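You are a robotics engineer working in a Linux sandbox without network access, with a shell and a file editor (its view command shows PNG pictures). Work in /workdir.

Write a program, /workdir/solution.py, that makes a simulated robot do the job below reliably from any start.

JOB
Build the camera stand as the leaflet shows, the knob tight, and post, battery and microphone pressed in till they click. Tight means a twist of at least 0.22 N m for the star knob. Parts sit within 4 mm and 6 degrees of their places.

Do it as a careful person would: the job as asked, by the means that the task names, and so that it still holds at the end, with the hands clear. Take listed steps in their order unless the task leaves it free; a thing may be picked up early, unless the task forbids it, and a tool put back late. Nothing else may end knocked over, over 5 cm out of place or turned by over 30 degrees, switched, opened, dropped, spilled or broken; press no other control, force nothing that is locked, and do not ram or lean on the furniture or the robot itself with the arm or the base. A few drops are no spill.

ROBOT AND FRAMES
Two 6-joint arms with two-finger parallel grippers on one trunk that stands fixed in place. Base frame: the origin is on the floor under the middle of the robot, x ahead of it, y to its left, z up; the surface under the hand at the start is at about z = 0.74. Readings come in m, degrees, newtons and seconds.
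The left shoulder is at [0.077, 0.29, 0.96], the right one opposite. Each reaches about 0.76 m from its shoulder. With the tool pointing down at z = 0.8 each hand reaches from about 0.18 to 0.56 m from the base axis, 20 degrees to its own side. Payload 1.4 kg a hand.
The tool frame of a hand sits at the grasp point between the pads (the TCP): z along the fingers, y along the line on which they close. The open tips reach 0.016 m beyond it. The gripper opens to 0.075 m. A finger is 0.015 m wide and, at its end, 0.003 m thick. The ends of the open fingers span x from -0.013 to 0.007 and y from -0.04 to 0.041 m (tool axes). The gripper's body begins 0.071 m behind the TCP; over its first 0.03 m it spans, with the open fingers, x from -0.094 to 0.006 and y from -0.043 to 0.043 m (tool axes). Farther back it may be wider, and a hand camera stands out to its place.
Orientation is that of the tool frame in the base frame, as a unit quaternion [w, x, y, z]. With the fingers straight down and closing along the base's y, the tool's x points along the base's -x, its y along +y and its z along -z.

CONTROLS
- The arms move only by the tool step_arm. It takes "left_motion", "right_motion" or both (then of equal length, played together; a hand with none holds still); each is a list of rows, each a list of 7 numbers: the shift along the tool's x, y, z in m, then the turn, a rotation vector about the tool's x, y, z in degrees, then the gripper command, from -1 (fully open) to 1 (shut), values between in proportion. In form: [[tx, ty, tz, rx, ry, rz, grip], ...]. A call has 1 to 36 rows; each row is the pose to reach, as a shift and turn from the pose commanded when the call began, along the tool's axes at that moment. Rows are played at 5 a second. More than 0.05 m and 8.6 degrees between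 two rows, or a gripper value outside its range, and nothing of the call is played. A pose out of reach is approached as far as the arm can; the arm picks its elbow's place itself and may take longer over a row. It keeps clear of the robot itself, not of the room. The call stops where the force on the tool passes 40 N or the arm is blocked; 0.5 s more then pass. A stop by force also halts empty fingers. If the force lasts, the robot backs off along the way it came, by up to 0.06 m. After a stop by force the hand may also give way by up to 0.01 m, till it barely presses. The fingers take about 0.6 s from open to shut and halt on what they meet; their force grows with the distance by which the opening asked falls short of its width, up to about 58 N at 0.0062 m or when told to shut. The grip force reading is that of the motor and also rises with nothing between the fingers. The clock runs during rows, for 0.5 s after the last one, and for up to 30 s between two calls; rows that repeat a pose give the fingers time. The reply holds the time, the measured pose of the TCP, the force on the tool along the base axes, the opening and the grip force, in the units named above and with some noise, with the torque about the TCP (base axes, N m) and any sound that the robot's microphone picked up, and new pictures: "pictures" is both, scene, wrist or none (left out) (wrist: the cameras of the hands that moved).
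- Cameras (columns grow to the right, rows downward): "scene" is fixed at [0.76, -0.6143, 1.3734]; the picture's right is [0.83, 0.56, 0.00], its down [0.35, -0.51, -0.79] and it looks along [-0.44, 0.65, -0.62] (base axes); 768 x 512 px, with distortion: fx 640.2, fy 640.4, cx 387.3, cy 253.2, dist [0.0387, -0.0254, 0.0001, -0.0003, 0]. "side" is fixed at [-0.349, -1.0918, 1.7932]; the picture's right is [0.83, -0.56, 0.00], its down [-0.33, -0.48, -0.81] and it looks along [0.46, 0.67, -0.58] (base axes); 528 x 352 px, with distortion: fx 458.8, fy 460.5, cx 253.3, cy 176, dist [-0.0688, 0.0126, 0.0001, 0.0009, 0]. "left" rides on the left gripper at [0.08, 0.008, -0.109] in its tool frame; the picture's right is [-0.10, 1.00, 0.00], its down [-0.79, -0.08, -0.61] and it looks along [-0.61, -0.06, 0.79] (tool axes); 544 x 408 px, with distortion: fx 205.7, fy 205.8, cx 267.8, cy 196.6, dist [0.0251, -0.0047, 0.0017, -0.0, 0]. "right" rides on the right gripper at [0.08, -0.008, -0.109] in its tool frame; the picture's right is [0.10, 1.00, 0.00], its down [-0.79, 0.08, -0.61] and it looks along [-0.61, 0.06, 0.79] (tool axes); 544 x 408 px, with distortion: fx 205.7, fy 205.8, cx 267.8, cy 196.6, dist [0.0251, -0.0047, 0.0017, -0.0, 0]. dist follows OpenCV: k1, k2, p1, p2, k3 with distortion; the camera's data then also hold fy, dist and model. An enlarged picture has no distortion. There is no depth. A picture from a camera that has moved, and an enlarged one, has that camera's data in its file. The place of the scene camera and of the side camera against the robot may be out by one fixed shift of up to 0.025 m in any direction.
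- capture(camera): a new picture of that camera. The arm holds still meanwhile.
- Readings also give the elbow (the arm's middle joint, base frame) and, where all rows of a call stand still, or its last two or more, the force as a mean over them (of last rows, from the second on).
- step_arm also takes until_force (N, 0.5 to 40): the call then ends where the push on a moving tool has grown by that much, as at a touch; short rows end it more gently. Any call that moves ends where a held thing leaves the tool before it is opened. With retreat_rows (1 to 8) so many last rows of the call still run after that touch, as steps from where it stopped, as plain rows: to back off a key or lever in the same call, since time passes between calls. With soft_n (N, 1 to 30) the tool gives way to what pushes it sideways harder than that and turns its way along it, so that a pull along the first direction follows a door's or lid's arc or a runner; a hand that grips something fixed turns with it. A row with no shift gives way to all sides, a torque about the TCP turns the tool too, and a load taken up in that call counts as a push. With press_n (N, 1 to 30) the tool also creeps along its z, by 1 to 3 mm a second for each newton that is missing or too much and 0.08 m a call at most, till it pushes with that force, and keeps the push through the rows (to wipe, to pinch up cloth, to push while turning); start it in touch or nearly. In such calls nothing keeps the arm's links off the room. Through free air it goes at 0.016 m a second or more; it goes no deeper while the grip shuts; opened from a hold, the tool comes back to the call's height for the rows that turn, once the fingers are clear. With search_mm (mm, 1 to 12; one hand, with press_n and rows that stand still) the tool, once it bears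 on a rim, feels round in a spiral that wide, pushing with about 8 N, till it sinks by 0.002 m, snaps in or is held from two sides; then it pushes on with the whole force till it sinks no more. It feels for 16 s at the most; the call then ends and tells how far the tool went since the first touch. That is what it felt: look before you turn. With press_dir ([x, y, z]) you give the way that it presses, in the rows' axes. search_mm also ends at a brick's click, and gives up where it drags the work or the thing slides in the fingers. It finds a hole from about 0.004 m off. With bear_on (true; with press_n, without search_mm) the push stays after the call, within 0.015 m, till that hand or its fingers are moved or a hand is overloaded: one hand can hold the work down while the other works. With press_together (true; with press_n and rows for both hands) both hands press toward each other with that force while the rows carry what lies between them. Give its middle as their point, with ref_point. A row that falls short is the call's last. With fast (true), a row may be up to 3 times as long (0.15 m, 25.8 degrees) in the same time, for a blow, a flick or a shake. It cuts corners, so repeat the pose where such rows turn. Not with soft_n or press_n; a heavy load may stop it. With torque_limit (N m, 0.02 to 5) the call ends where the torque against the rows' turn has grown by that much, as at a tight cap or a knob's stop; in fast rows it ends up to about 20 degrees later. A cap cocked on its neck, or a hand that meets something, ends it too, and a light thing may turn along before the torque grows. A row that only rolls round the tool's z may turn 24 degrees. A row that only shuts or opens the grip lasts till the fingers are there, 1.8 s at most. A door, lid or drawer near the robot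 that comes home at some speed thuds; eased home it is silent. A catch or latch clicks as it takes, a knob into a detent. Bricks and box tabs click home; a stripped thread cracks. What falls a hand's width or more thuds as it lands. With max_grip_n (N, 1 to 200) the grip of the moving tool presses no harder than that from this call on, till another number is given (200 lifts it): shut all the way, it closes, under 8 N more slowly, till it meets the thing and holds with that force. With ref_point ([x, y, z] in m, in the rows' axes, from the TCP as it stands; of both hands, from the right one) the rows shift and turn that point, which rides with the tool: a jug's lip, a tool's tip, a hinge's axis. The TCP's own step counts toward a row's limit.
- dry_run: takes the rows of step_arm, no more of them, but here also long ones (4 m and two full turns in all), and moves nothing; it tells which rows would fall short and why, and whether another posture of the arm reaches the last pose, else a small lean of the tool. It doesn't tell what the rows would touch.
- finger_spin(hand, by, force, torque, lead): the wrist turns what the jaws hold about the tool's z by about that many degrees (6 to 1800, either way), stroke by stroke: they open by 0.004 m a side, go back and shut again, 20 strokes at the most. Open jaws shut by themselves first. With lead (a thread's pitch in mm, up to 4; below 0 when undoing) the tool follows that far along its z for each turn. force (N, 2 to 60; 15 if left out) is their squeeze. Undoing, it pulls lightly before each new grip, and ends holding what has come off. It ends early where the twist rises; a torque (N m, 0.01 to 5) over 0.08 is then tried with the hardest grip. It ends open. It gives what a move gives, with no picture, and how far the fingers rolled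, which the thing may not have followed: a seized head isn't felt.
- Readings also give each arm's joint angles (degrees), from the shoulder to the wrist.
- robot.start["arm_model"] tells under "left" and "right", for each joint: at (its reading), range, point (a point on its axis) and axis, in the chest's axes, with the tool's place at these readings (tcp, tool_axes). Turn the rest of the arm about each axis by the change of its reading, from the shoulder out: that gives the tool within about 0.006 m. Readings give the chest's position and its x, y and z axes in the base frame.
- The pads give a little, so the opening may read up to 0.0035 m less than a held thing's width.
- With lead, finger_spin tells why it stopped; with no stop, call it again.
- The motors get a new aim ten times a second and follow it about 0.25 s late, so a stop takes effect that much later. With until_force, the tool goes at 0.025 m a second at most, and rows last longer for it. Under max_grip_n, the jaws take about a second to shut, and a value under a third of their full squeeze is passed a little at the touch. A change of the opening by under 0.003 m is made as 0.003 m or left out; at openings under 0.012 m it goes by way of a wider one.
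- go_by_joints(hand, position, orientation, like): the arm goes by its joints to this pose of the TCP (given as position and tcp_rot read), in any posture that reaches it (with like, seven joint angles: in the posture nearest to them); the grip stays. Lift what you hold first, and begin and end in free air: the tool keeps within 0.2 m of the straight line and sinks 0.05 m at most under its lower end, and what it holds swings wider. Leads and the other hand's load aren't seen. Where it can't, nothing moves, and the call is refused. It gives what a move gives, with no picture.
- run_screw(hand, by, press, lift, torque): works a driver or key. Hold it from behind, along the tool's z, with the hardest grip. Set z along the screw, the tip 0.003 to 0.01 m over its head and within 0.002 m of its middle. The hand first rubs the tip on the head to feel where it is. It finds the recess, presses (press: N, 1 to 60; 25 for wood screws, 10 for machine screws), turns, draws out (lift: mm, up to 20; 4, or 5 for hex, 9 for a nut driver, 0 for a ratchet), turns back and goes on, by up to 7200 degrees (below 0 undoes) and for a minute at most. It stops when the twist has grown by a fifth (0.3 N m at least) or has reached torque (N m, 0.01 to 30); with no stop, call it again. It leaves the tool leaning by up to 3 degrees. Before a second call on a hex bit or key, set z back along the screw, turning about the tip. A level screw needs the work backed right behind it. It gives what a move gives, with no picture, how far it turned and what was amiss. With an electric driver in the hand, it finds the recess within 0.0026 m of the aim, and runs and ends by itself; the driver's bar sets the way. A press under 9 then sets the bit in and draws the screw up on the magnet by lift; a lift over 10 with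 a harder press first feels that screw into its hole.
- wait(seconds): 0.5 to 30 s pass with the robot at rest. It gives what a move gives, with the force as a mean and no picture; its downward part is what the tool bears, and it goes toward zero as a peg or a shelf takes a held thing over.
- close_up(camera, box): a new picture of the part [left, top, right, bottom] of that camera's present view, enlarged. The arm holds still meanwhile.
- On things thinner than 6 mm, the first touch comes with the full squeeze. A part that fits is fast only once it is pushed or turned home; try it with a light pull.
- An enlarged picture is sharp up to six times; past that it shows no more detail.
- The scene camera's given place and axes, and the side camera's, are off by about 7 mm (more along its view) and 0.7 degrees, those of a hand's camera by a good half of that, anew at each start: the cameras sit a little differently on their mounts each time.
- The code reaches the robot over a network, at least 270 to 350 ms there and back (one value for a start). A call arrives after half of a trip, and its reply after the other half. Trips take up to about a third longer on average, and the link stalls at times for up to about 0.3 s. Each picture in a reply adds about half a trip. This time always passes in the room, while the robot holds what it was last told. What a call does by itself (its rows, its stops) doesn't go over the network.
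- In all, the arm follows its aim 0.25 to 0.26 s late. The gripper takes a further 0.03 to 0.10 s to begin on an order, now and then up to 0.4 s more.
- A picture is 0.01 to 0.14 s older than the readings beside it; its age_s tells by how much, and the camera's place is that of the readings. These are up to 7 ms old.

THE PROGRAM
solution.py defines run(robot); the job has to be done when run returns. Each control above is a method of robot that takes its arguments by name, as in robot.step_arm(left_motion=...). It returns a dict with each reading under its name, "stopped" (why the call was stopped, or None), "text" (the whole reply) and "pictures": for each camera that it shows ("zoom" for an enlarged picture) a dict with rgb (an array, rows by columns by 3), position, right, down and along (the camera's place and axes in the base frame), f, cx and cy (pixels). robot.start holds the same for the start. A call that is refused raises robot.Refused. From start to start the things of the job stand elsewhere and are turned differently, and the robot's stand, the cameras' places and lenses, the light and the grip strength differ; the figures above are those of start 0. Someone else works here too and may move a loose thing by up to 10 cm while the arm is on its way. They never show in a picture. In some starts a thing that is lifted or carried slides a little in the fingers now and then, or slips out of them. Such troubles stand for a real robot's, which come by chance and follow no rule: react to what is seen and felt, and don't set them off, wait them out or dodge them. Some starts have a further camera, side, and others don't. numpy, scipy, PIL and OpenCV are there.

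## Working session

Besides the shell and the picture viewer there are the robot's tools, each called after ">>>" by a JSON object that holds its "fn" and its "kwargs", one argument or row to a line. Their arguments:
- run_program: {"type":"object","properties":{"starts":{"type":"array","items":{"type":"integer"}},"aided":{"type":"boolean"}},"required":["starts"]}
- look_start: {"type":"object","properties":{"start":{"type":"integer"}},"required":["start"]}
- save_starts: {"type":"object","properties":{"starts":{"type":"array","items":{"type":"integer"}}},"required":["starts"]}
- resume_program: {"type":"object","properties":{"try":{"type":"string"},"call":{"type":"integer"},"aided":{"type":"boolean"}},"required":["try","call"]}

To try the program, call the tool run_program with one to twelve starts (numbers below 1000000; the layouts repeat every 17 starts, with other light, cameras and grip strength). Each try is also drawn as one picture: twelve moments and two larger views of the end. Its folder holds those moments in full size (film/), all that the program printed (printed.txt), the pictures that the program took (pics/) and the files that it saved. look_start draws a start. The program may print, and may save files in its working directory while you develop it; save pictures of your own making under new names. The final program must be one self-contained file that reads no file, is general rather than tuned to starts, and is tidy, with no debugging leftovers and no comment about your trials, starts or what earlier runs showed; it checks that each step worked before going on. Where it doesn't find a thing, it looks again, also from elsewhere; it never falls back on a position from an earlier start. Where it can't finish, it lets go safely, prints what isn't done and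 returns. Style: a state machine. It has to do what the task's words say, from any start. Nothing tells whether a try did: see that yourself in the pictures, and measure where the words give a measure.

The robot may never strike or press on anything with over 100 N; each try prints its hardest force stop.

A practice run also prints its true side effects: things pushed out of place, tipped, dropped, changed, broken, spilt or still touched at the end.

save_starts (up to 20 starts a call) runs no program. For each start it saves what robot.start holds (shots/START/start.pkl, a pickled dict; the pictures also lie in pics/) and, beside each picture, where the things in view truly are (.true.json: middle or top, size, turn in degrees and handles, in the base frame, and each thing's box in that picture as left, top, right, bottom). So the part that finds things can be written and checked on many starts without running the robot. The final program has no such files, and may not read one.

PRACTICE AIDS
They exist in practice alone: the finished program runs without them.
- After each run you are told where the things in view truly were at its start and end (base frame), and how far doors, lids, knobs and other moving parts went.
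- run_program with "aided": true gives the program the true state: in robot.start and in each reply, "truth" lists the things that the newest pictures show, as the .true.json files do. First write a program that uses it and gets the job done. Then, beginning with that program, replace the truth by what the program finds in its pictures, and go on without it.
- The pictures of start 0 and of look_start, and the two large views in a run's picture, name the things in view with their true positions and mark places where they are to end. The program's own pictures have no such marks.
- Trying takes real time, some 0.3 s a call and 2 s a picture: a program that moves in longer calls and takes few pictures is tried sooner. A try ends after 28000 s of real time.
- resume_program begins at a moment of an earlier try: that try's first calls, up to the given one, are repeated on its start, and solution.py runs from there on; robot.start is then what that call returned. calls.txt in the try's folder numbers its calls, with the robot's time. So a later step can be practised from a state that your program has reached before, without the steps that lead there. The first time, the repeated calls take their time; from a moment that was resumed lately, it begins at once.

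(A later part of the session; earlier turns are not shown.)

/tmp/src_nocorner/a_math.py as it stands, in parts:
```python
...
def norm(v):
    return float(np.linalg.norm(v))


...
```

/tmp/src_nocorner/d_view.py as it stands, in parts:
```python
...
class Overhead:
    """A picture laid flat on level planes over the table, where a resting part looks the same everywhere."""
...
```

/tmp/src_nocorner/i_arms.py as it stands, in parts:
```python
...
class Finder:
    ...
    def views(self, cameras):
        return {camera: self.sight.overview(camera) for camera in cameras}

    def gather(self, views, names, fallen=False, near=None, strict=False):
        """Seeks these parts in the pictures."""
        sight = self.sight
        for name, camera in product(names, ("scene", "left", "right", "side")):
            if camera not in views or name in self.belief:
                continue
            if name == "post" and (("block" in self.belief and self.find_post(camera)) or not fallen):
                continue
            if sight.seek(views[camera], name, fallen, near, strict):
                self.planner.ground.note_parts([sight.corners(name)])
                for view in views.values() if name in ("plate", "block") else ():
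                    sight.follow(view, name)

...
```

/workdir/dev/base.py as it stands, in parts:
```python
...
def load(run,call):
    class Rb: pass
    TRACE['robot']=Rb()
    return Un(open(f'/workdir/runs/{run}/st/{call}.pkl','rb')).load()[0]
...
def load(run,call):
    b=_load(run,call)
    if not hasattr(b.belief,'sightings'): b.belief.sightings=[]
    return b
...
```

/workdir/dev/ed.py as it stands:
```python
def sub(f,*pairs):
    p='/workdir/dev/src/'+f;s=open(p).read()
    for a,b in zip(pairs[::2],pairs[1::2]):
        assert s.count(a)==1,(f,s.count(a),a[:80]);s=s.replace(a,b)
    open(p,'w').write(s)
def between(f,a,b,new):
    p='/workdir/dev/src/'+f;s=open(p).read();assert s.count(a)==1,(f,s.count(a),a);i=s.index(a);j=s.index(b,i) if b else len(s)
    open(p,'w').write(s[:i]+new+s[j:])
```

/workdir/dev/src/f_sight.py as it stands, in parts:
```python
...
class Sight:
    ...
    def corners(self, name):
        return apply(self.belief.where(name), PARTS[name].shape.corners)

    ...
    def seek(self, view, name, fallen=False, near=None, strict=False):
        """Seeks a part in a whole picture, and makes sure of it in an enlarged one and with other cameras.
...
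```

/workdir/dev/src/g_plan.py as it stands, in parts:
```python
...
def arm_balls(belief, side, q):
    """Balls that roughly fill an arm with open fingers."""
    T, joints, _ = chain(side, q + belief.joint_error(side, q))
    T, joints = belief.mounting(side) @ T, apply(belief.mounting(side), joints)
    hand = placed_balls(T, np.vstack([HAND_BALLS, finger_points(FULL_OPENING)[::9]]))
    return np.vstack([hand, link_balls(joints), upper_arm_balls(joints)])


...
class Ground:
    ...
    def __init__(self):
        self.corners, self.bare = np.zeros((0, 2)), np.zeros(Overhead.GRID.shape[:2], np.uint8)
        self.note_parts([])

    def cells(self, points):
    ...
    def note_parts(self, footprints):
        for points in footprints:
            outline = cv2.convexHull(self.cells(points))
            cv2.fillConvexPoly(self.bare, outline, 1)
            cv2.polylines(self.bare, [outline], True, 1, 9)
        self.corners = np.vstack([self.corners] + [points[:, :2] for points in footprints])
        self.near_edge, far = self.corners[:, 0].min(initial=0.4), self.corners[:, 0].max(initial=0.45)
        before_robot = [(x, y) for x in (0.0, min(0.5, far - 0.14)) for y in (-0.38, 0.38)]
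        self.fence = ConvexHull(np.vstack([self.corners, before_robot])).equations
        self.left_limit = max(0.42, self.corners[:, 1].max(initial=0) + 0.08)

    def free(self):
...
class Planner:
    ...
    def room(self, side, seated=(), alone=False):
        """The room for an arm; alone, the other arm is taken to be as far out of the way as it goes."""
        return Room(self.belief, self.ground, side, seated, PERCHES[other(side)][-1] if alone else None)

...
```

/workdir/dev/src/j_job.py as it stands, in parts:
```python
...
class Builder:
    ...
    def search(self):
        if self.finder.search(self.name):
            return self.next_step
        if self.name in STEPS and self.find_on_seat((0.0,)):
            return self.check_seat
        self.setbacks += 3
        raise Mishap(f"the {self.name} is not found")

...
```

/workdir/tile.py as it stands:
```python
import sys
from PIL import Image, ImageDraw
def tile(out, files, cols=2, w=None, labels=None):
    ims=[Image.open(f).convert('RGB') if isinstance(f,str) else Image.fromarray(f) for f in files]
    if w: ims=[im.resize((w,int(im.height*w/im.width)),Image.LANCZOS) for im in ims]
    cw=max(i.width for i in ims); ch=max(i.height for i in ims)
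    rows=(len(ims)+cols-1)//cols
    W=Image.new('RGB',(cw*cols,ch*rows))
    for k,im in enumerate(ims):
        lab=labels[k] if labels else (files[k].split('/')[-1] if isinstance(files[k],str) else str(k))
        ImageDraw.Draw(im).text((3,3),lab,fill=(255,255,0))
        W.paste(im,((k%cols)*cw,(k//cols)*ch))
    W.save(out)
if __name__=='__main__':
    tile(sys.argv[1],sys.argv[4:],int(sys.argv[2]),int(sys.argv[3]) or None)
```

View /workdir/view/v.png

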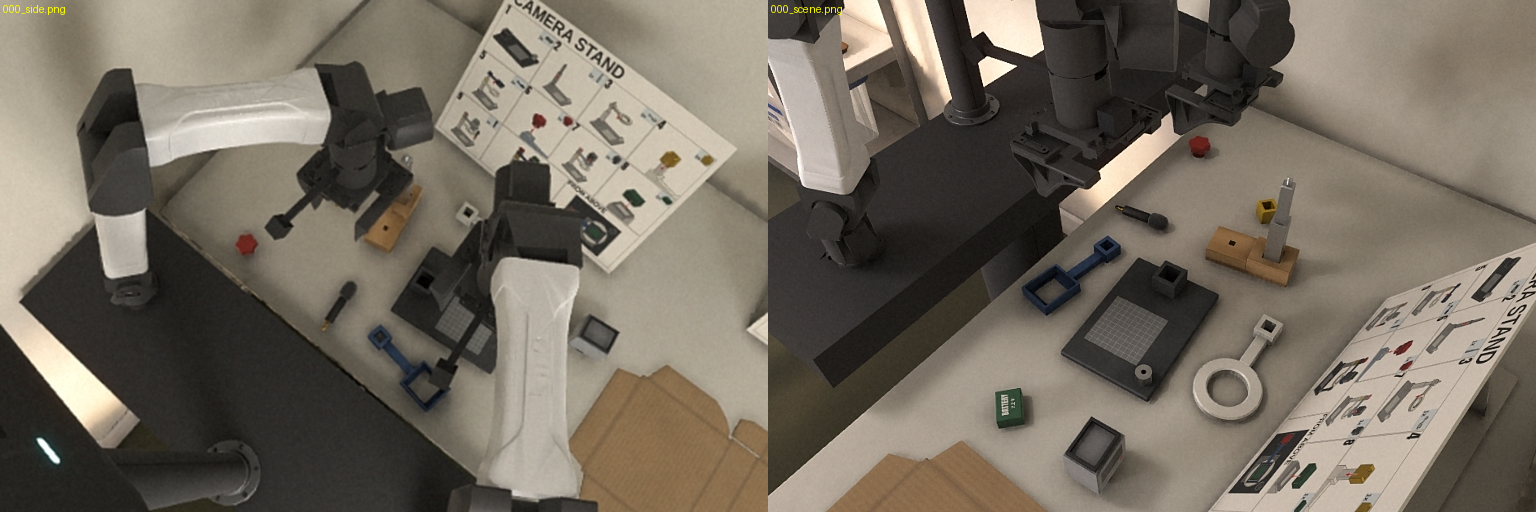

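```bash
cd /workdir/dev; python3 - <<'E'
from base import *
for c in (26,187):
    b=load('036_start129',c);print(b.planner.ground.left_limit)
r=b.planner.room('left')
for q in ([-18.,22.4,123.2,39.9,73.,53.],[-19.6,16.,130.6,29.,90.9,62.9],[-7.8,6.9,134.1,48.4,91.7,-55.]):
    B=arm_balls(b.belief,'left',np.radians(q));print((B[:,1]+B[:,3]).max())
E
grep -n "note_parts" src/*.py; awk '$1>=395' ../runs/036_start124/log.txt | grep -v -E "guesses|  fit " | cut -c1-190
```

```text
0.42
0.516899310889218
0.44593091573321453
0.4554531872209378
0.4528878765926199
src/g_plan.py:79:        self.note_parts([])
src/g_plan.py:85:    def note_parts(self, footprints):
src/i_arms.py:95:                self.planner.ground.note_parts([sight.corners(name)])
396 route left 1.0 60 3 False 
413 pick miss [-0.98  0.26  0.3 ] [-0.19 -0.15  0.06]
413 == grasp knob call 221
415 grasped 0.038 0.0385
417 == carry knob call 223
417   carry True k=1 [425. 189. 783.] lamp 4 spacer 5 [486. 117. 968.] post 10 arm 20
417 plan knob 0 False ('left', 0.36, 0.0385, [2.0, 3.0, 26.0], 'skew', 0, 'tilt', 23, None)
417 route right 1.0 60 1 False 
420 route left 1.0 60 3 True 
425 == align knob call 228
425 misplaced [ 0.38 -0.09 23.36] [0.42 0.04 0.4 ] sigma [0.23 0.16 0.23] [True, True] [True, True]
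431 misplaced [ 2.31 -0.7  16.93] [ 0.24 -0.4  -0.29] sigma [0.22 0.16 0.23] [True, True] [True, True]
431 == insert knob call 233
437 sunk [ 0.41  0.01 11.98] [-0.7  0.2  0.1]
445 wiggled [-2.14 -3.15 11.49] [-1.6  1.5  1.1]
452 wiggled [-1.53 -0.07  7.63] [ 3.3 -0.8  4.6]
452 misplaced [-0.07 -0.28  7.66] [-0.44  0.26 -0.15] sigma [0.21 0.15 0.24] [True, True] [True, True]
452 == release knob call 238
458 == check_seat knob call 243
458 seated knob [ 0.82 -0.29  8.37] [ 0.4   0.45 -0.32]
458 belief plate [481.0, 41.0, 760.0] -95 block [557.0, 193.0, 757.0] -87 post [488.0, 116.0, 842.0] -95 lamp [482.0, 45.0, 861.0] -95 spacer [488.0, 115.0, 887.0] -95 arm [483.0, 52.0, 909.
458 == next_step knob call 243
458 == tighten knob call 243
458 stroke left 15 21.999999999999996
461 route left 1.0 60 1 False 
469 == turn knob call 249
469 knob 0 [ 0.13 -0.19  7.76] plate [480.77  40.9 ] -95.2 off [-0.08 -0.72 -1.73]
478 turned 140 140 [0.02 0.42 0.01] [-1.79  0.08  3.5 ]
485 == turn knob call 255
485 knob 1 [ 0.13 -0.19  7.27] plate [480.77  40.9 ] -95.2 off [-1.16  0.84  1.24]
492 turned 140 280 [-0.03 -0.2   0.08] [-5.37  0.61  1.27]
499 == turn knob call 259
499 knob 2 [ 0.13 -0.18  6.79] plate [480.77  40.9 ] -95.2 off [-1.08  0.73  0.94]
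506 turned 140 420 [-0.09  0.03  0.04] [-3.69  0.86  2.28]
513 == turn knob call 263
513 knob 3 [ 0.12 -0.18  6.3 ] plate [480.77  40.9 ] -95.2 off [-0.84  1.32  0.49]
521 turned 140 560 [-0.02 -0.01  0.02] [ 1.76 -0.96  5.27]
528 == turn knob call 267
528 knob 4 [ 0.11 -0.17  5.78] plate [480.78  40.9 ] -95.2 off [-1.33  0.84  0.84]
537 turned 140 699 [-0.05  0.28  0.02] [-2.34  0.59  2.3 ]
544 == turn knob call 273
544 knob 5 [ 0.1  -0.17  5.3 ] plate [480.78  40.9 ] -95.2 off [-1.45  0.76  1.56]
552 turned 140 840 [ 0.04 -0.13  0.08] [-4.89  0.71  1.36]
558 == turn knob call 277
558 knob 6 [ 0.1  -0.17  4.81] plate [480.78  40.9 ] -95.2 off [-1.    1.78  2.74]
569 turned 139 979 [0.06 0.38 0.07] [-0.1   0.56  4.02]
576 == turn knob call 282
576 knob 7 [ 0.1  -0.17  4.33] plate [480.78  40.9 ] -95.2 off [-0.82  1.04  1.47]
583 turned 140 1119 [-0.09 -0.37  0.04] [-5.46  1.35  0.99]
590 == turn knob call 286
590 knob 8 [ 0.09 -0.14  3.78] plate [480.78  40.9 ] -95.2 off [-1.14  0.79  1.24]
599 turned 140 1259 [0.06 0.01 0.04] [-3.71  0.86  2.25]
606 == turn knob call 292
606 knob 9 [ 0.08 -0.14  3.29] plate [480.78  40.9 ] -95.2 off [-0.94  0.56  1.33]
614 turned 140 1400 [ 0.07 -0.18  0.03] [ 0.98 -1.17  4.99]
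620 == turn knob call 296
620 knob 10 [ 0.08 -0.13  2.81] plate [480.78  40.9 ] -95.2 off [-0.49  0.64  0.96]
628 turned 140 1540 [-0.23 -0.36  0.07] [-4.4   1.6   1.94]
634 == turn knob call 300
634 knob 11 [ 0.07 -0.13  2.32] plate [480.78  40.9 ] -95.2 off [-0.96  1.57  0.64]
642 turned 140 1680 [0.03 0.21 0.01] [0.01 0.1  3.48]
649 == turn knob call 304
649 knob 12 [ 0.06 -0.17  1.69] plate [480.79  40.9 ] -95.2 off [-1.27  1.13  1.01]
657 turned 139 1819 [-0.02  0.31  0.  ] [-3.09  0.59  2.08]
664 == turn knob call 310
664 knob 13 [ 0.06 -0.16  1.2 ] plate [480.79  40.9 ] -95.2 off [-1.41  1.03  1.73]
672 turned 140 1959 [ 0.05  0.38 -0.01] [-1.74  0.24  3.02]
679 == turn knob call 314
679 knob 14 [ 0.05 -0.16  0.72] plate [480.79  40.9 ] -95.2 off [-0.84  0.48  1.04]
688 turned 140 2099 [-0.01 -0.06  0.02] [-2.95  0.46  2.16]
695 == turn knob call 318
695 knob 15 [ 0.05 -0.16  0.23] plate [480.79  40.9 ] -95.2 off [-0.65  1.26  1.87]
702 turned 101 2200 [ 0.02 -0.41  0.08] [-4.25  1.01  1.53]
704 turned 119 2218 [ 0.04 -0.04  0.05] [-3.57  0.35  2.13]
706 turned 137 2236 [ 0.02 -0.16  0.06] [-3.23 -0.05  2.09]
713 == turn knob call 324
713 knob 16 [ 0.02 -0.1  -0.16] plate [480.8   40.91] -95.2 off [-1.57  0.92  1.69]
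718 turned 17 2253 [0.03 0.04 0.15] [ 2.01 -1.33  3.54]
721 turned 34 2270 [0.26 0.03 0.27] [ 2.4  -2.63  3.33]
723 turned 38 2274 [ 0.23 -0.22  0.42] [-0.51 -1.53  2.26]
725 turned 42 2278 [ 0.31 -0.01  0.54] [ 3.2  -3.36  4.21]
727 turned 46 2282 [0.15 0.07 0.61] [ 2.95 -3.02  3.73]
730 == check_knob knob call 334
732 knob height -0.8449049264245105
732 == next_step knob call 337
732 == look_ahead camera call 338
732 == choose camera call 338
732 mark camera -1 0.07 0.48 scene 0.48
732 mark camera -1 0.07 0.95 right 0.48
732 mark camera 1 0.46 0.94 left 0.36
732 mark camera 1 0.87 1.48 side 0.54
732   carry True k=1 [ 553. -193.  814.] table 14 slope 41 [478.  -0. 988.] arm 9 plate 50
732 plan camera 0 False ('right', 1.46, 0.046, [6.0, 0.0, 61.0], 'skew', 0, 'tilt', 37, None)
732 route left 1.0 60 1 False 
741 == approach camera call 343
742 route right 1.0 60 1 False 
755 pick miss [-1.22 -0.5   0.37] [ 0.03 -0.22  0.29]
755 == grasp camera call 352
757 grasped 0.0456 0.046
759 == carry camera call 354
759   carry True k=1 [ 551. -195.  811.] table 10 slope 43 [478.   2. 988.] arm 9 plate 50
759 plan camera 0 False ('right', 1.01, 0.046, [4.0, -0.0, 60.0], 'skew', 0, 'tilt', 37, None)
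759 route right 1.0 60 2 True 
768 == align camera call 358
768 misplaced [ 2.33 -0.88 42.99] [-0.5  -0.51 -0.25] sigma [0.31 0.15 0.31] [True, True] [True, True]
774   shifted arm plate
774 misplaced [ 1.98 -1.17 37.15] [-0.35 -0.73  0.25] sigma [0.21 0.09 0.19] [True, True] [True, True]
774 == insert camera call 363
782 sunk [ 1.82 -1.04  9.95] [-1.1 -0.1 -3. ]
790 wiggled [ 2.79 -0.94  2.35] [-0.3  1.1 -3. ]
790 == lower camera call 365
794 home [-0.79 -0.2   2.13] [-1.2 -0.1 -1.2]
794 == release camera call 366
799 == check_seat camera call 371
799 seated camera [-1.04  1.03  2.85] [ 0.54  1.42 -0.09]
799 belief plate [484.0, 44.0, 760.0] -95 block [560.0, 196.0, 757.0] -87 post [491.0, 118.0, 842.0] -95 lamp [485.0, 48.0, 862.0] -95 spacer [491.0, 118.0, 886.0] -95 arm [486.0, 55.0, 911.
799 == next_step camera call 371
799 == look_ahead battery call 372
799 == choose battery call 372
799 mark battery 1 0.96 0.88 scene 0.88
799 mark battery 1 0.9 1.41 left 0.53
799   carry True k=6 [ 435. -154.  781.] table 14 plate 50 [ 474.    9. 1000.] camera 9 plate 50
799 plan battery 0 False ('right', 2.42, 0.042, [0.0, 7.0, 27.0], 'skew', 0, 'tilt', 37, None)
799 == approach battery call 374
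805 route right 1.0 60 2 False 
817 pick miss [-2.13 -0.02 -0.71] [-0.02 -0.21 -0.07]
822   shifted battery battery
822 pick miss [-0.45  0.65  0.68] [-0.08  0.13 -0.15]
822 == grasp battery call 385
824 grasped 0.0408 0.042
826 == carry battery call 387
826   carry True k=6 [ 437. -153.  783.] table 16 plate 50 [ 475.    9. 1000.] camera 9 plate 50
826 plan battery 0 False ('right', 1.35, 0.042, [0.0, 6.0, 27.0], 'skew', 0, 'tilt', 38, None)
826 route right 1.0 60 2 True 
833 == align battery call 391
833 misplaced [ 0.29  0.88 14.49] [-0.26 -0.26 -0.19] sigma [0.12 0.11 0.13] [True, True] [True, True]
839   shifted battery battery
839   shifted camera plate
839 misplaced [ 5.24 -3.18  9.05] [ 1.31  4.88 -2.49] sigma [0.22 0.18 0.15] [True, True] [True, True]
845   shifted camera plate
845   shifted camera plate
845   shifted camera plate
845 misplaced [-6.37  2.3  13.82] [ 0.72  0.48 -0.61] sigma [0.25 0.23 0.27] [False, None, False, True] [True, True, True, True]
853   shifted camera plate
853   shifted camera plate
853 misplaced [-0.76 -0.21 14.09] [0.   0.43 0.59] sigma [0.19 0.19 0.22] [False, True, False, True] [True, False, True, True]
853 == insert battery call 406
861 sunk [0.47 0.5  4.31] [-4.6 -4.4 -3.3]
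869 wiggled [0.71 0.39 3.8 ] [0.2 0.3 2.6]
869   shifted camera plate
869 misplaced [0.4  0.26 3.6 ] [ 0.11  0.12 -1.93] sigma [0.22 0.17 0.16] [False, None, None, True] [True, None, True, True]
869 == press battery call 412
877 push 19 [ 0.2  -0.29  3.47] [ 0.11  0.43 -2.22] 
882 push 23 [-0.06  0.1   3.16] [ 0.11  0.6  -2.5 ] 
888 push 27 [0.12 0.08 2.72] [-0.07  0.43 -2.79] 
894 push 31 [0.29 0.05 2.81] [ 0.07  0.61 -3.07] 
894 !! MISHAP the battery did not click
894 == recover battery call 416
897 == carry battery call 418
897   carry True k=5 [544.  -1. 992.] camera 6 arm 50 [367. -50. 777.] table 14 plate 50
897 plan battery 0 False ('right', 5.3, 0.042, [3.0, 0.0, 23.0], 'skew', 0, 'tilt', 36, [0.37, -0.05])
897 route right 1.0 60 2 True 
912   shifted plate plate
912 == set_down battery call 424
912   shifted battery battery
925 == next_step battery call 434
925   shifted block block
925 == look_ahead battery call 435
925 == choose battery call 435
925   carry True k=3 [371. -43. 782.] table 14 plate 50 [547.  -3. 999.] camera 9 plate 50
925 plan battery 0 False ('left', 2.02, 0.042, [0.0, -6.0, 28.0], 'skew', 0, 'tilt', 30, None)
925 route right 1.0 60 1 False 
931 == approach battery call 436
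933 route left 1.0 60 1 False 
946 pick miss [-1.63 -0.34 -0.01] [ 0.07 -0.01  0.2 ]
946 == grasp battery call 445
949 grasped 0.0408 0.042
951 == carry battery call 447
951   carry True k=1 [371. -45. 785.] table 14 plate 50 [ 546.   -4. 1000.] camera 9 plate 50
951 plan battery 0 False ('left', 1.06, 0.042, [0.0, -5.0, 29.0], 'skew', 0, 'tilt', 30, None)
951 route left 1.0 60 3 True 
960 == align battery call 451
960   shifted battery battery
960   shifted battery battery
960   shifted camera plate
960 misplaced [-0.28  2.81 15.87] [ 0.98  0.31 -1.16] sigma [0.26 0.31 0.43] [True, True, True, True] [False, True, False, True]
967   shifted camera plate
967 misplaced [ 9.46 -8.02 11.74] [-0.29 -0.26  0.56] sigma [0.23 0.14 0.16] [True, True] [True, True]
973   shifted camera plate
973   shifted battery battery
973   shifted camera plate
973 misplaced [ 4.5  -0.92 10.01] [-0.25 -0.48 -0.21] sigma [0.29 0.14 0.25] [True, True] [True, True]
979   shifted camera plate
979   shifted battery battery
979   shifted battery battery
979 misplaced [-14.84   8.97  10.21] [-0.35 -0.34 -0.03] sigma [0.13 0.18 0.12] [True, True, True] [True, False, True]
979 == insert battery call 465
987 sunk [-2.67  2.57  6.99] [ 1.7 -1.5  0.1]
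995 wiggled [-2.44 -0.25  2.31] [ 3.3 -2.9  2.1]
995   shifted camera plate
995   shifted battery battery
995   shifted camera plate
995 misplaced [ 1.04 -2.45  2.65] [1.4  1.09 0.31] sigma [0.23 0.45 0.29] [True, None, None, True] [True, None, True, True]
995 == press battery call 471
1002 push 19 [ 1.16 -2.57  2.03] [1.24 1.16 0.18] 
1008 push 23 [ 1.64 -2.8   1.44] [1.19 0.96 0.18] 
1013     mv l 24 [533.6 -16.  981.6] lead [ 0.15  0.65 -0.38  1.29  0.13 -0.22] F [0.3 0.3 0.9] w40.8 heard: snap
1013 push 27 [ 1.69 -2.63 -1.15] [0.98 0.67 0.33] heard: snap
1013 == release battery call 474
1018 == check_seat battery call 479
1018 seated battery [-0.43 -2.34 -0.34] [ 0.71 -0.3   0.22]
1018 belief plate [542.0, 21.0, 760.0] -96 block [632.0, 187.0, 757.0] -88 post [550.0, 95.0, 842.0] -95 lamp [544.0, 25.0, 862.0] -96 spacer [551.0, 95.0, 886.0] -95 arm [545.0, 32.0, 911.0
1018 == next_step battery call 479
1018   shifted plate plate
1018 == look_ahead microphone call 480
1018 == choose microphone call 480
1018 plan microphone 0 False None
1018 improvised microphone 0
1018 !! MISHAP no way to take the microphone
1018 == recover microphone call 480
1044 == next_step microphone call 482
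1044   shifted plate plate
1044 == search microphone call 483
1044 route left 1.0 60 1 False 
1050 route left 1.0 60 1 False 
1083 verdicts microphone 0.57 [True] up [ 1.   -0.    0.08]
1083 == next_step microphone call 511
1083 == look_ahead microphone call 512
1083 == choose microphone call 512
1083   carry True k=10 [627. 233. 775.] block 4 slope 11 [ 512. -158.  774.] table 14 lamp 22
1083 plan microphone 0 False ('left', 8.43, 0.016, [10.0, 3.0, 46.0], 'skew', 0, 'tilt', 29, [0.55, -0.17])
1083 == approach microphone call 512
1093 route left 1.0 60 1 False 
1096   shifted block block
1096   shifted microphone microphone
1096   shifted microphone microphone
1096 !! MISHAP the microphone cannot be taken as planned
1096 == recover microphone call 518
1102 == next_step microphone call 520
1102   shifted block block
1102 == look_ahead microphone call 521
1102 == choose microphone call 521
1102 plan microphone 0 False None
1102 improvised microphone 0
1102 !! MISHAP no way to take the microphone
1102 == recover microphone call 521
1120 == next_step microphone call 523
1120 == search microphone call 524
1120 route left 1.0 60 1 False 
1124 route left 1.0 60 2 False 
1154 verdicts microphone 0.58 [True] up [ 1.   -0.    0.08]
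1154 == next_step microphone call 553
1154 == look_ahead microphone call 554
1154 == choose microphone call 554
1154   carry True k=10 [623. 232. 776.] block 4 table 14 [ 508. -157.  775.] table 14 lamp 16
1154 plan microphone 0 False ('left', 9.24, 0.016, [10.0, 3.0, 50.0], 'skew', 0, 'tilt', 43, [0.55, -0.17])
1154 == approach microphone call 554
1164 route left 1.0 60 2 False 
1176 pick miss [-0.2  -1.09  0.76] [ 0.23  0.17 -0.09]
1176 == grasp microphone call 563
1178 grasped 0.0146 0.016
1180 == carry microphone call 565
1180   carry True k=10 [625. 229. 776.] block 3 table 14 [ 509. -157.  775.] table 14 lamp 16
1180 plan microphone 0 False ('left', 6.88, 0.016, [10.0, 3.0, 49.0], 'skew', 0, 'tilt', 43, [0.55, -0.17])
1180 route left 1.0 60 None True k=0 [625. 229. 776.] block 3 table 14 [ 509. -158.  776.] table 15 lamp 17
1180 route left 0.7 100 3 True 
1194 == set_down microphone call 570
1206 == next_step microphone call 578
1206 == look_ahead microphone call 579
1206 == choose microphone call 579
1206   carry True k=7 [ 472. -149.  775.] table 14 plate 50 [600. -58. 867.] lamp 7 plate 9
1206 plan microphone 0 False ('right', 2.76, 0.025, [7.0, -0.0, 87.0], 'skew', 0, 'tilt', 48, None)
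1206 route left 1.0 60 2 False 
1213 == approach microphone call 580
1214 route right 1.0 60 1 False 
1226 pick miss [ 0.47 -0.65  0.72] [0.12 0.05 0.11]
1226 == grasp microphone call 589
1228 grasped 0.024 0.025
1230 == carry microphone call 591
1230   carry True k=7 [ 473. -150.  774.] table 14 plate 50 [600. -58. 867.] lamp 7 plate 9
1230 plan microphone 0 False ('right', 1.18, 0.025, [6.0, 0.0, 87.0], 'skew', 0, 'tilt', 48, None)
1230 route right 1.0 60 2 True 
1239 == align microphone call 595
1239 misplaced [ 1.35  1.96 25.39] [-0.07 -0.33 -0.08] sigma [0.3  0.29 0.69] [True, None, None, True] [True, None, True, None]
1245 misplaced [ 0.41 -0.67 18.88] [-0.18 -0.11  0.28] sigma [0.21 0.19 0.57] [True, None, True] [True, None, True]
1245 == insert microphone call 601
1250 sunk [ 0.76 -0.39 16.31] [-1.   0.1 -1. ]
1258 wiggled [4.28 1.26 6.42] [ 3.7  0.  -0.3]
1258 == lower microphone call 603
1262 home [ 0.79 -0.15 -0.62] [-2.7 -0.8  0.5]
1262 == press microphone call 604
1267     mv r 18 [599.9 -59.4 837.5] lead [-0.05  0.56  0.11  0.12  1.01  0.02] F [-1.7  0.   1.4] w24.0 heard: snap
1267 push 19 [ 2.15  0.1  -2.24] [-0.02 -0.46  0.01] heard: snap
1267 == release microphone call 605
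1272 == check_seat microphone call 609
1272 seated microphone [-0.56  0.01 -1.78] [ 0.09 -0.1  -0.49]
1272 belief plate [557.0, 32.0, 760.0] -96 block [635.0, 184.0, 758.0] -88 post [565.0, 105.0, 844.0] -96 lamp [557.0, 35.0, 862.0] -96 spacer [564.0, 105.0, 888.0] -96 arm [558.0, 41.0, 911
1272 == next_step microphone call 609
1272 == finish microphone call 609
1272 route right 1.0 60 1 False 
1278   shifted battery plate
1278 DONE
1278 cpu 246 real 2655 rss 369
```

```bash
cd /workdir/dev; cat > e1.py <<'E'
from ed import *
sub('g_plan.py','''    def note_parts(self, footprints):
''','''    def note_parts(self, footprints, laid_out=True):
        """Parts that are laid out lie well away from the wall on the left; one that has strayed may lie at it."""
''','''        self.corners, self.bare = np.zeros((0, 2)), np.zeros(Overhead.GRID.shape[:2], np.uint8)
''','''        self.corners, self.bare = np.zeros((0, 2)), np.zeros(Overhead.GRID.shape[:2], np.uint8)
        self.left_limit = 0.42
''','''        self.left_limit = max(0.42, self.corners[:, 1].max(initial=0) + 0.08)
''','''        self.left_limit = max([self.left_limit] + [points[:, 1].max() + 0.08 * laid_out for points in footprints])
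''')
sub('i_arms.py','''            if sight.seek(views[camera], name, fallen, near, strict):
                self.planner.ground.note_parts([sight.corners(name)])''','''            laid_out = name not in self.belief.value
            if sight.seek(views[camera], name, fallen, near, strict):
                self.planner.ground.note_parts([sight.corners(name)], laid_out)''')
E
PYTHONPATH=. python3 e1.py; awk '$1>=759 && $1<=870' ../runs/036_start124/log.txt | cut -c1-150
```

```text
759 == carry camera call 354
759   fit 185 right camera OK  s0.54 n232 seen0.97 sur0.5 tint0.56 c0.00 [-0.8  0.3  0.4] [ 0.2  1.2 -0.2] 
759   fit 186 scene camera OK  s0.57 n135 seen0.30 sur2.3 tint1.00 c0.00 [-0.3 -0.6 -0.3] [-0.1 -0.6  0.2] 
759   carry True k=1 [ 551. -195.  811.] table 10 slope 43 [478.   2. 988.] arm 9 plate 50
759 plan camera 0 False ('right', 1.01, 0.046, [4.0, -0.0, 60.0], 'skew', 0, 'tilt', 37, None)
759 route right 1.0 60 2 True 
768   fit 187 right plate OK  s0.71 n43 seen0.06 sur0.3 tint1.00 c0.00 [-0.8 -0.3 -0.6] [-0.1  0.1  0. ] 
768   fit 187 right block OK  s0.58 n197 seen0.63 sur0.6 tint0.95 c0.00 [-0.2  0.4 -0.4] [-0.1 -0.   0.1] 
768 == align camera call 358
768   fit 188 right camera OK  s0.51 n233 seen0.97 sur0.8 tint0.90 c0.00 [ 0.1  0.  -0. ] [ 0.  -0.1  0. ] 
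768   fit 188 right arm OK  s0.76 n199 seen0.36 sur2.1 tint0.95 c0.00 [-0.4  1.3 -1.1] [-0.1 -0.2 -0. ] 
768   fit 189 scene camera OK  s0.66 n91 seen0.20 sur2.0 tint0.98 c0.00 [-0.3  0.8  0.2] [-0.1 -0.1 -0.2] 
768   fit 189 scene arm OK  s0.76 n219 seen0.35 sur2.3 tint0.99 c0.00 [ 0.5 -0.  -0.2] [-0.  -0.1  0. ] 
768 misplaced [ 2.33 -0.88 42.99] [-0.5  -0.51 -0.25] sigma [0.31 0.15 0.31] [True, True] [True, True]
774   fit 190 right camera OK  s0.62 n71 seen0.29 sur1.2 tint0.93 c0.00 [ 0.1 -0.1  0.1] [ 0.  -0.1 -0. ] 
774   fit 190 right arm OK  s0.80 n148 seen0.27 sur1.8 tint0.97 c0.00 [ 0.3  0.1 -0.9] [ 0.  -0.   0.1] 
774   fit 191 scene camera OK  s0.68 n105 seen0.23 sur3.9 tint0.98 c0.00 [-0.5  0.7 -0.2] [-0.1 -0.   0. ] 
774   shifted arm plate
774   fit 191 scene arm OK  s0.74 n212 seen0.33 sur0.5 tint0.99 c0.00 [ 0.6 -0.4 -0.1] [-0.  -0.1 -0.1] 
774 misplaced [ 1.98 -1.17 37.15] [-0.35 -0.73  0.25] sigma [0.21 0.09 0.19] [True, True] [True, True]
774 == insert camera call 363
782 sunk [ 1.82 -1.04  9.95] [-1.1 -0.1 -3. ]
790 wiggled [ 2.79 -0.94  2.35] [-0.3  1.1 -3. ]
790 == lower camera call 365
794 home [-0.79 -0.2   2.13] [-1.2 -0.1 -1.2]
794 == release camera call 366
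799   fit 192 right camera OK  s0.62 n346 seen0.87 sur0.7 tint0.96 c0.00 [-0.4 -0.6 -0.6] [ 1.2 -0.2  0.5] 
799   fit 192 right arm OK  s0.83 n102 seen0.18 sur2.3 tint0.97 c0.00 [-1.6  1.4 -2.1] [0.1 0.1 0.4] 
799   fit 193 scene camera OK  s0.70 n119 seen0.26 sur1.8 tint0.98 c0.00 [ 0.1  0.6 -0.1] [-0.1 -0.3 -0.6] 
799   fit 193 scene arm OK  s0.57 n199 seen0.31 sur1.0 tint0.98 c0.00 [ 0.1 -0.1 -0.2] [-0.1 -0.1 -0. ] 
799 == check_seat camera call 371
799 seated camera [-1.04  1.03  2.85] [ 0.54  1.42 -0.09]
799 belief plate [484.0, 44.0, 760.0] -95 block [560.0, 196.0, 757.0] -87 post [491.0, 118.0, 842.0] -95 lamp [485.0, 48.0, 862.0] -95 spacer [491.0, 
799 == next_step camera call 371
799   fit 194 scene plate OK  s0.71 n552 seen0.67 sur1.0 tint0.87 c0.00 [-0.3  0.1  0.1] [0.  0.  0.1] 
799 == look_ahead battery call 372
799 == choose battery call 372
799   fit 195 scene battery OK  s0.81 n177 seen1.00 sur0.7 tint0.99 c0.00 [-0.2 -0.2  0.3] [ 0. -0.  0.] 
799 mark battery 1 0.96 0.88 scene 0.88
799   fit 196 left battery OK  s0.80 n177 seen1.00 sur0.6 tint0.98 c0.00 [-0.1 -0.3  0.6] [-0.1 -0.  -0.1] 
799 mark battery 1 0.9 1.41 left 0.53
799   carry True k=6 [ 435. -154.  781.] table 14 plate 50 [ 474.    9. 1000.] camera 9 plate 50
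799 plan battery 0 False ('right', 2.42, 0.042, [0.0, 7.0, 27.0], 'skew', 0, 'tilt', 37, None)
799 == approach battery call 374
805 route right 1.0 60 2 False 
808   fit 197 right plate OK  s0.57 n562 seen0.72 sur0.8 tint0.85 c0.00 [ 0.7 -0.5 -0.9] [-0.1  0.1 -0.1] 
808   fit 197 right block BAD s0.43 n30 seen0.10 sur0.4 tint1.00 c0.00 [-0.3  0.2 -0.1] [-0. -0.  0.] 
808   fit 198 right battery OK  s0.80 n145 seen1.00 sur1.6 tint1.00 c0.00 [0.2 0.4 0.6] [-0.  -0.1  0. ] 
808   fit 199 left battery OK  s0.74 n177 seen1.00 sur0.7 tint0.97 c0.00 [0.1 0.2 0.2] [-0.1  0.   0. ] 
812   fit 200 right battery OK  s0.77 n145 seen1.00 sur0.8 tint1.00 c0.00 [-0.3 -0.4 -0.2] [ 0.  -0.1 -0. ] 
817   fit 201 right battery OK  s0.75 n145 seen1.00 sur0.8 tint0.80 c0.00 [-0.1 -0.2 -0. ] [ 0.1 -0.1 -0. ] 
817 pick miss [-2.13 -0.02 -0.71] [-0.02 -0.21 -0.07]
822   shifted battery battery
822   fit 202 right battery OK  s0.75 n145 seen1.00 sur0.8 tint0.80 c0.00 [ 0.2 -0.8  0.1] [ 0.1 -0.1 -0.2] 
822 pick miss [-0.45  0.65  0.68] [-0.08  0.13 -0.15]
822 == grasp battery call 385
824 grasped 0.0408 0.042
826 == carry battery call 387
826   fit 203 right battery OK  s0.86 n111 seen0.77 sur0.6 tint0.86 c0.00 [-0.5 -0.4  0.4] [ 0.7 -0.3  0.2] 
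826   fit 204 left battery OK  s0.75 n118 seen0.67 sur1.6 tint1.00 c0.00 [ 0.2  0.9 -0.5] [-0.4  0.4 -0.1] 
826   carry True k=6 [ 437. -153.  783.] table 16 plate 50 [ 475.    9. 1000.] camera 9 plate 50
826 plan battery 0 False ('right', 1.35, 0.042, [0.0, 6.0, 27.0], 'skew', 0, 'tilt', 38, None)
826 route right 1.0 60 2 True 
833   fit 205 right plate OK  s0.62 n57 seen0.07 sur0.7 tint1.00 c0.00 [1.2 0.6 0.4] [ 0.1 -0.1 -0.2] 
833   fit 205 right block OK  s0.77 n44 seen0.14 sur0.6 tint0.78 c0.00 [-0.3  0.1  0.7] [0.1 0.  0. ] 
833 == align battery call 391
833   fit 206 right battery OK  s0.66 n109 seen0.75 sur0.9 tint0.79 c0.00 [-0.2 -0.   0.1] [-0.   0.2  0. ] 
833   fit 206 right camera OK  s0.44 n201 seen0.50 sur1.6 tint0.96 c0.00 [ 0.5  0.1 -1.1] [-0.2  0.1  0.2] 
833   fit 207 scene battery OK  s0.79 n77 seen0.44 sur3.0 tint1.00 c0.00 [ 1.8 -0.4 -0. ] [0.1 0.3 0.2] 
833   fit 207 scene camera OK  s0.60 n237 seen0.52 sur1.7 tint1.00 c0.00 [-0.5 -0.1  0.3] [ 0.  -0.1  0.2] 
833 misplaced [ 0.29  0.88 14.49] [-0.26 -0.26 -0.19] sigma [0.12 0.11 0.13] [True, True] [True, True]
839   fit 208 right battery OK  s0.74 n109 seen0.75 sur1.8 tint0.79 c0.00 [-0.1  0.1  0.2] [-0.  0.  0.] 
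839   fit 208 right camera OK  s0.61 n184 seen0.46 sur1.8 tint1.00 c0.00 [-0.6 -1.2 -0.7] [-0.3  0.1  0. ] 
839   shifted battery battery
839   fit 209 scene battery OK  s0.61 n49 seen0.28 sur5.0 tint1.00 c0.00 [ -2.    0.5 -19.9] [0.1 0.7 0. ] 
839   shifted camera plate
839   fit 209 scene camera OK  s0.62 n145 seen0.32 sur1.5 tint1.00 c0.00 [2.6 4.2 0. ] [ 0.1  0.2 -0.7] 
839 misplaced [ 5.24 -3.18  9.05] [ 1.31  4.88 -2.49] sigma [0.22 0.18 0.15] [True, True] [True, True]
845   fit 210 right battery BAD s0.26 n128 seen0.88 sur1.9 tint0.82 c0.00 [-0.2  0.2  0.2] [0.2 0.1 0.3] 
845   shifted camera plate
845   fit 210 right camera OK  s0.61 n191 seen0.48 sur1.4 tint1.00 c0.00 [-1.2 -4.2 -1.7] [-0.2  0.3 -0.3] 
845   fit 211 scene battery BAD s0.59 n102 seen0.58 sur5.4 tint1.00 c0.00 [-0.2 -5.2 -1. ] [-0.7  0.5 -0.1] 
845   shifted camera plate
845   fit 211 scene camera OK  s0.58 n225 seen0.49 sur1.1 tint1.00 c0.00 [0.8 4.8 0.1] [-0.1 -0.1  0.3] 
845   fit 212 left battery BAD s0.30 n101 seen0.57 sur2.7 tint0.87 c0.00 [ 0.1 -0.2  2.7] [-0.  -0.3  0. ] 
845   shifted camera plate
845   fit 212 left camera OK  s0.57 n250 seen0.56 sur2.3 tint0.93 c0.00 [ 0.3 -8.9  1.4] [ 0.1 -0.1  1.2] 
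845   fit 213 side battery OK  s0.74 n93 seen0.53 sur1.9 tint0.97 c0.00 [-1.  -1.1 -2.4] [ 0.1 -0.8  0.2] 
845   fit 213 side camera OK  s0.46 n209 seen0.48 sur3.1 tint1.00 c0.00 [-3.4  3.9  3.7] [-0.   0.1 -0.8] 
845 misplaced [-6.37  2.3  13.82] [ 0.72  0.48 -0.61] sigma [0.25 0.23 0.27] [False, None, False, True] [True, True, True, True]
853   fit 214 right battery BAD s0.25 n128 seen0.88 sur1.0 tint0.81 c0.00 [-0.1  0.1  0.1] [-0.  -0.1  0.1] 
853   shifted camera plate
853   fit 214 right camera OK  s0.57 n158 seen0.41 sur1.1 tint0.95 c0.00 [ 1.8  4.6 -0.3] [ 0.1  0.  -0.5] 
853   fit 215 scene battery OK  s0.60 n73 seen0.41 sur2.7 tint1.00 c0.00 [-2.   1.   0.1] [ 0.1  0.3 -0.2] 
853   fit 215 scene camera BAD s0.33 n227 seen0.50 sur1.3 tint0.99 c0.00 [-0.3  0.3  0.2] [-0.1  0.  -0.2] 
853   fit 216 left battery BAD s0.34 n116 seen0.66 sur1.1 tint0.86 c0.00 [-0.3 -0.1  0.3] [-0.2  0.1  0.1] 
853   shifted camera plate
853   fit 216 left camera OK  s0.53 n269 seen0.61 sur1.2 tint0.91 c0.00 [-1.  -5.6  0. ] [-0.  -0.  -0.7] 
853   fit 217 side battery OK  s0.68 n105 seen0.59 sur1.6 tint0.99 c0.00 [ 1.2 -2.6 -2.1] [-0.  -0.4  0. ] 
853   fit 217 side camera OK  s0.48 n233 seen0.54 sur3.7 tint0.99 c0.00 [-0.1  4.3  3.8] [0.  0.  0.8] 
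853 misplaced [-0.76 -0.21 14.09] [0.   0.43 0.59] sigma [0.19 0.19 0.22] [False, True, False, True] [True, False, True, True]
853 == insert battery call 406
861 sunk [0.47 0.5  4.31] [-4.6 -4.4 -3.3]
869 wiggled [0.71 0.39 3.8 ] [0.2 0.3 2.6]
869   fit 218 right battery BAD s0.25 n97 seen0.67 sur0.8 tint0.81 c0.00 [-0.1 -0.1  0. ] [-0.  -0.   0.1] 
869   fit 218 right camera OK  s0.51 n142 seen0.37 sur2.4 tint0.90 c0.00 [ 1.7  0.4 -0.1] [ 0.1 -0.2 -0.2] 
869   fit 219 scene camera BAD s0.26 n194 seen0.42 sur2.1 tint0.97 c0.00 [-0.5 -0.  -0.2] [-0.  -0.1  0.3] 
869   fit 220 left battery BAD s0.40 n66 seen0.37 sur1.2 tint0.87 c0.00 [0.4 0.2 0.1] [-0.   0.1  0.1] 
869   shifted camera plate
869   fit 220 left camera OK  s0.59 n197 seen0.44 sur1.6 tint0.89 c0.00 [ 0.2 -1.9  0.6] [-0.   0.1  1.7] 
869   fit 221 side battery OK  s0.82 n51 seen0.29 sur1.6 tint1.00 c0.00 [-3.8 -3.2 -6.1] [ 0.  -0.2  0.1] 
869   fit 221 side camera OK  s0.55 n228 seen0.53 sur2.8 tint0.98 c0.00 [1.4 4.5 5.3] [0.  0.  0.3] 
869 misplaced [0.4  0.26 3.6 ] [ 0.11  0.12 -1.93] sigma [0.22 0.17 0.16] [False, None, None, True] [True, None, True, True]
869 == press battery call 412
```

```bash
cd /workdir/runs; python3 - <<'E'
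import glob,re,numpy as np
o=[]
for f in sorted(glob.glob('02[3-9]_*/log.txt')+glob.glob('036_*/log.txt')):
    L=[l for l in open(f) if ' belief ' in l]
    P=[re.search(r'block \[(.*?)\]',l) for l in L];P=[np.array(eval('['+p[1]+']')) for p in P if p]
    Q=[re.search(r'plate \[(.*?)\]',l) for l in L];Q=[np.array(eval('['+p[1]+']')) for p in Q if p]
    if len(P)>2: o.append((np.linalg.norm(P[-1]-P[1]),f,(P[-1]-P[1]).tolist(),(Q[-1]-Q[1]).tolist()))
o.sort(reverse=True)
print(len(o),np.percentile([x[0] for x in o],[50,75,90]))
for x in o[:12]: print(x)
E
cat 02[5-9]_*/log.txt 036_*/log.txt | grep -A1 "  shifted" | grep "  fit" | awk '{gsub(/[\[\]]/," "); d=sqrt($12^2+$13^2+$14^2); print $4, $5, $7,$8,$10, d}' | awk '{split($5,a,"sur"); if (a[2]>4) print}' | sort | head -70
```

```text
75 [2.44948974 4.29762079 5.76131284]
(np.float64(79.63667496825819), '036_start124/log.txt', [79.0, -10.0, 1.0], [77.0, -10.0, 0.0])
(np.float64(30.364452901377952), '028_start86/log.txt', [-9.0, -29.0, 0.0], [4.0, -2.0, 0.0])
(np.float64(12.206555615733702), '026_start83/log.txt', [7.0, 10.0, 0.0], [10.0, 9.0, 0.0])
(np.float64(11.704699910719626), '024_start36/log.txt', [-10.0, 6.0, -1.0], [-8.0, 5.0, 0.0])
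(np.float64(7.0), '025_start58/log.txt', [7.0, 0.0, 0.0], [7.0, -1.0, 0.0])
(np.float64(6.0), '025_start59/log.txt', [-6.0, 0.0, 0.0], [-2.0, 0.0, -1.0])
(np.float64(5.830951894845301), '029_start105/log.txt', [5.0, -3.0, 0.0], [6.0, -2.0, 0.0])
(np.float64(5.830951894845301), '029_start102/log.txt', [5.0, 3.0, 0.0], [5.0, 3.0, 0.0])
(np.float64(5.656854249492381), '036_start125/log.txt', [4.0, 4.0, 0.0], [3.0, 3.0, 1.0])
(np.float64(5.385164807134504), '028_start87/log.txt', [5.0, -2.0, 0.0], [6.0, -1.0, 0.0])
(np.float64(5.0990195135927845), '036_start127/log.txt', [-5.0, 1.0, 0.0], [-1.0, -1.0, 0.0])
(np.float64(5.0990195135927845), '026_start59/log.txt', [-5.0, -1.0, 0.0], [-3.0, 0.0, -1.0])
left battery s0.58 n77 sur4.2 3.92173
left plate s0.59 n502 sur4.7 17.6604
right arm s0.82 n340 sur4.4 9.30484
right spacer s0.82 n48 sur4.7 1.60312
scene battery s0.61 n49 sur5.0 2.06155
scene battery s0.72 n66 sur4.7 5.36004
scene post s0.74 n262 sur4.9 5.16236
scene spacer s0.83 n158 sur4.4 14.3757
side block s0.76 n204 sur4.7 27.6378
```

```bash
cd /workdir; python3 tile.py view/v.png 4 420 runs/036_start124/ov/2{06,07,08,09,10,11,12,13}.jpg
```

```text
(no output)
```

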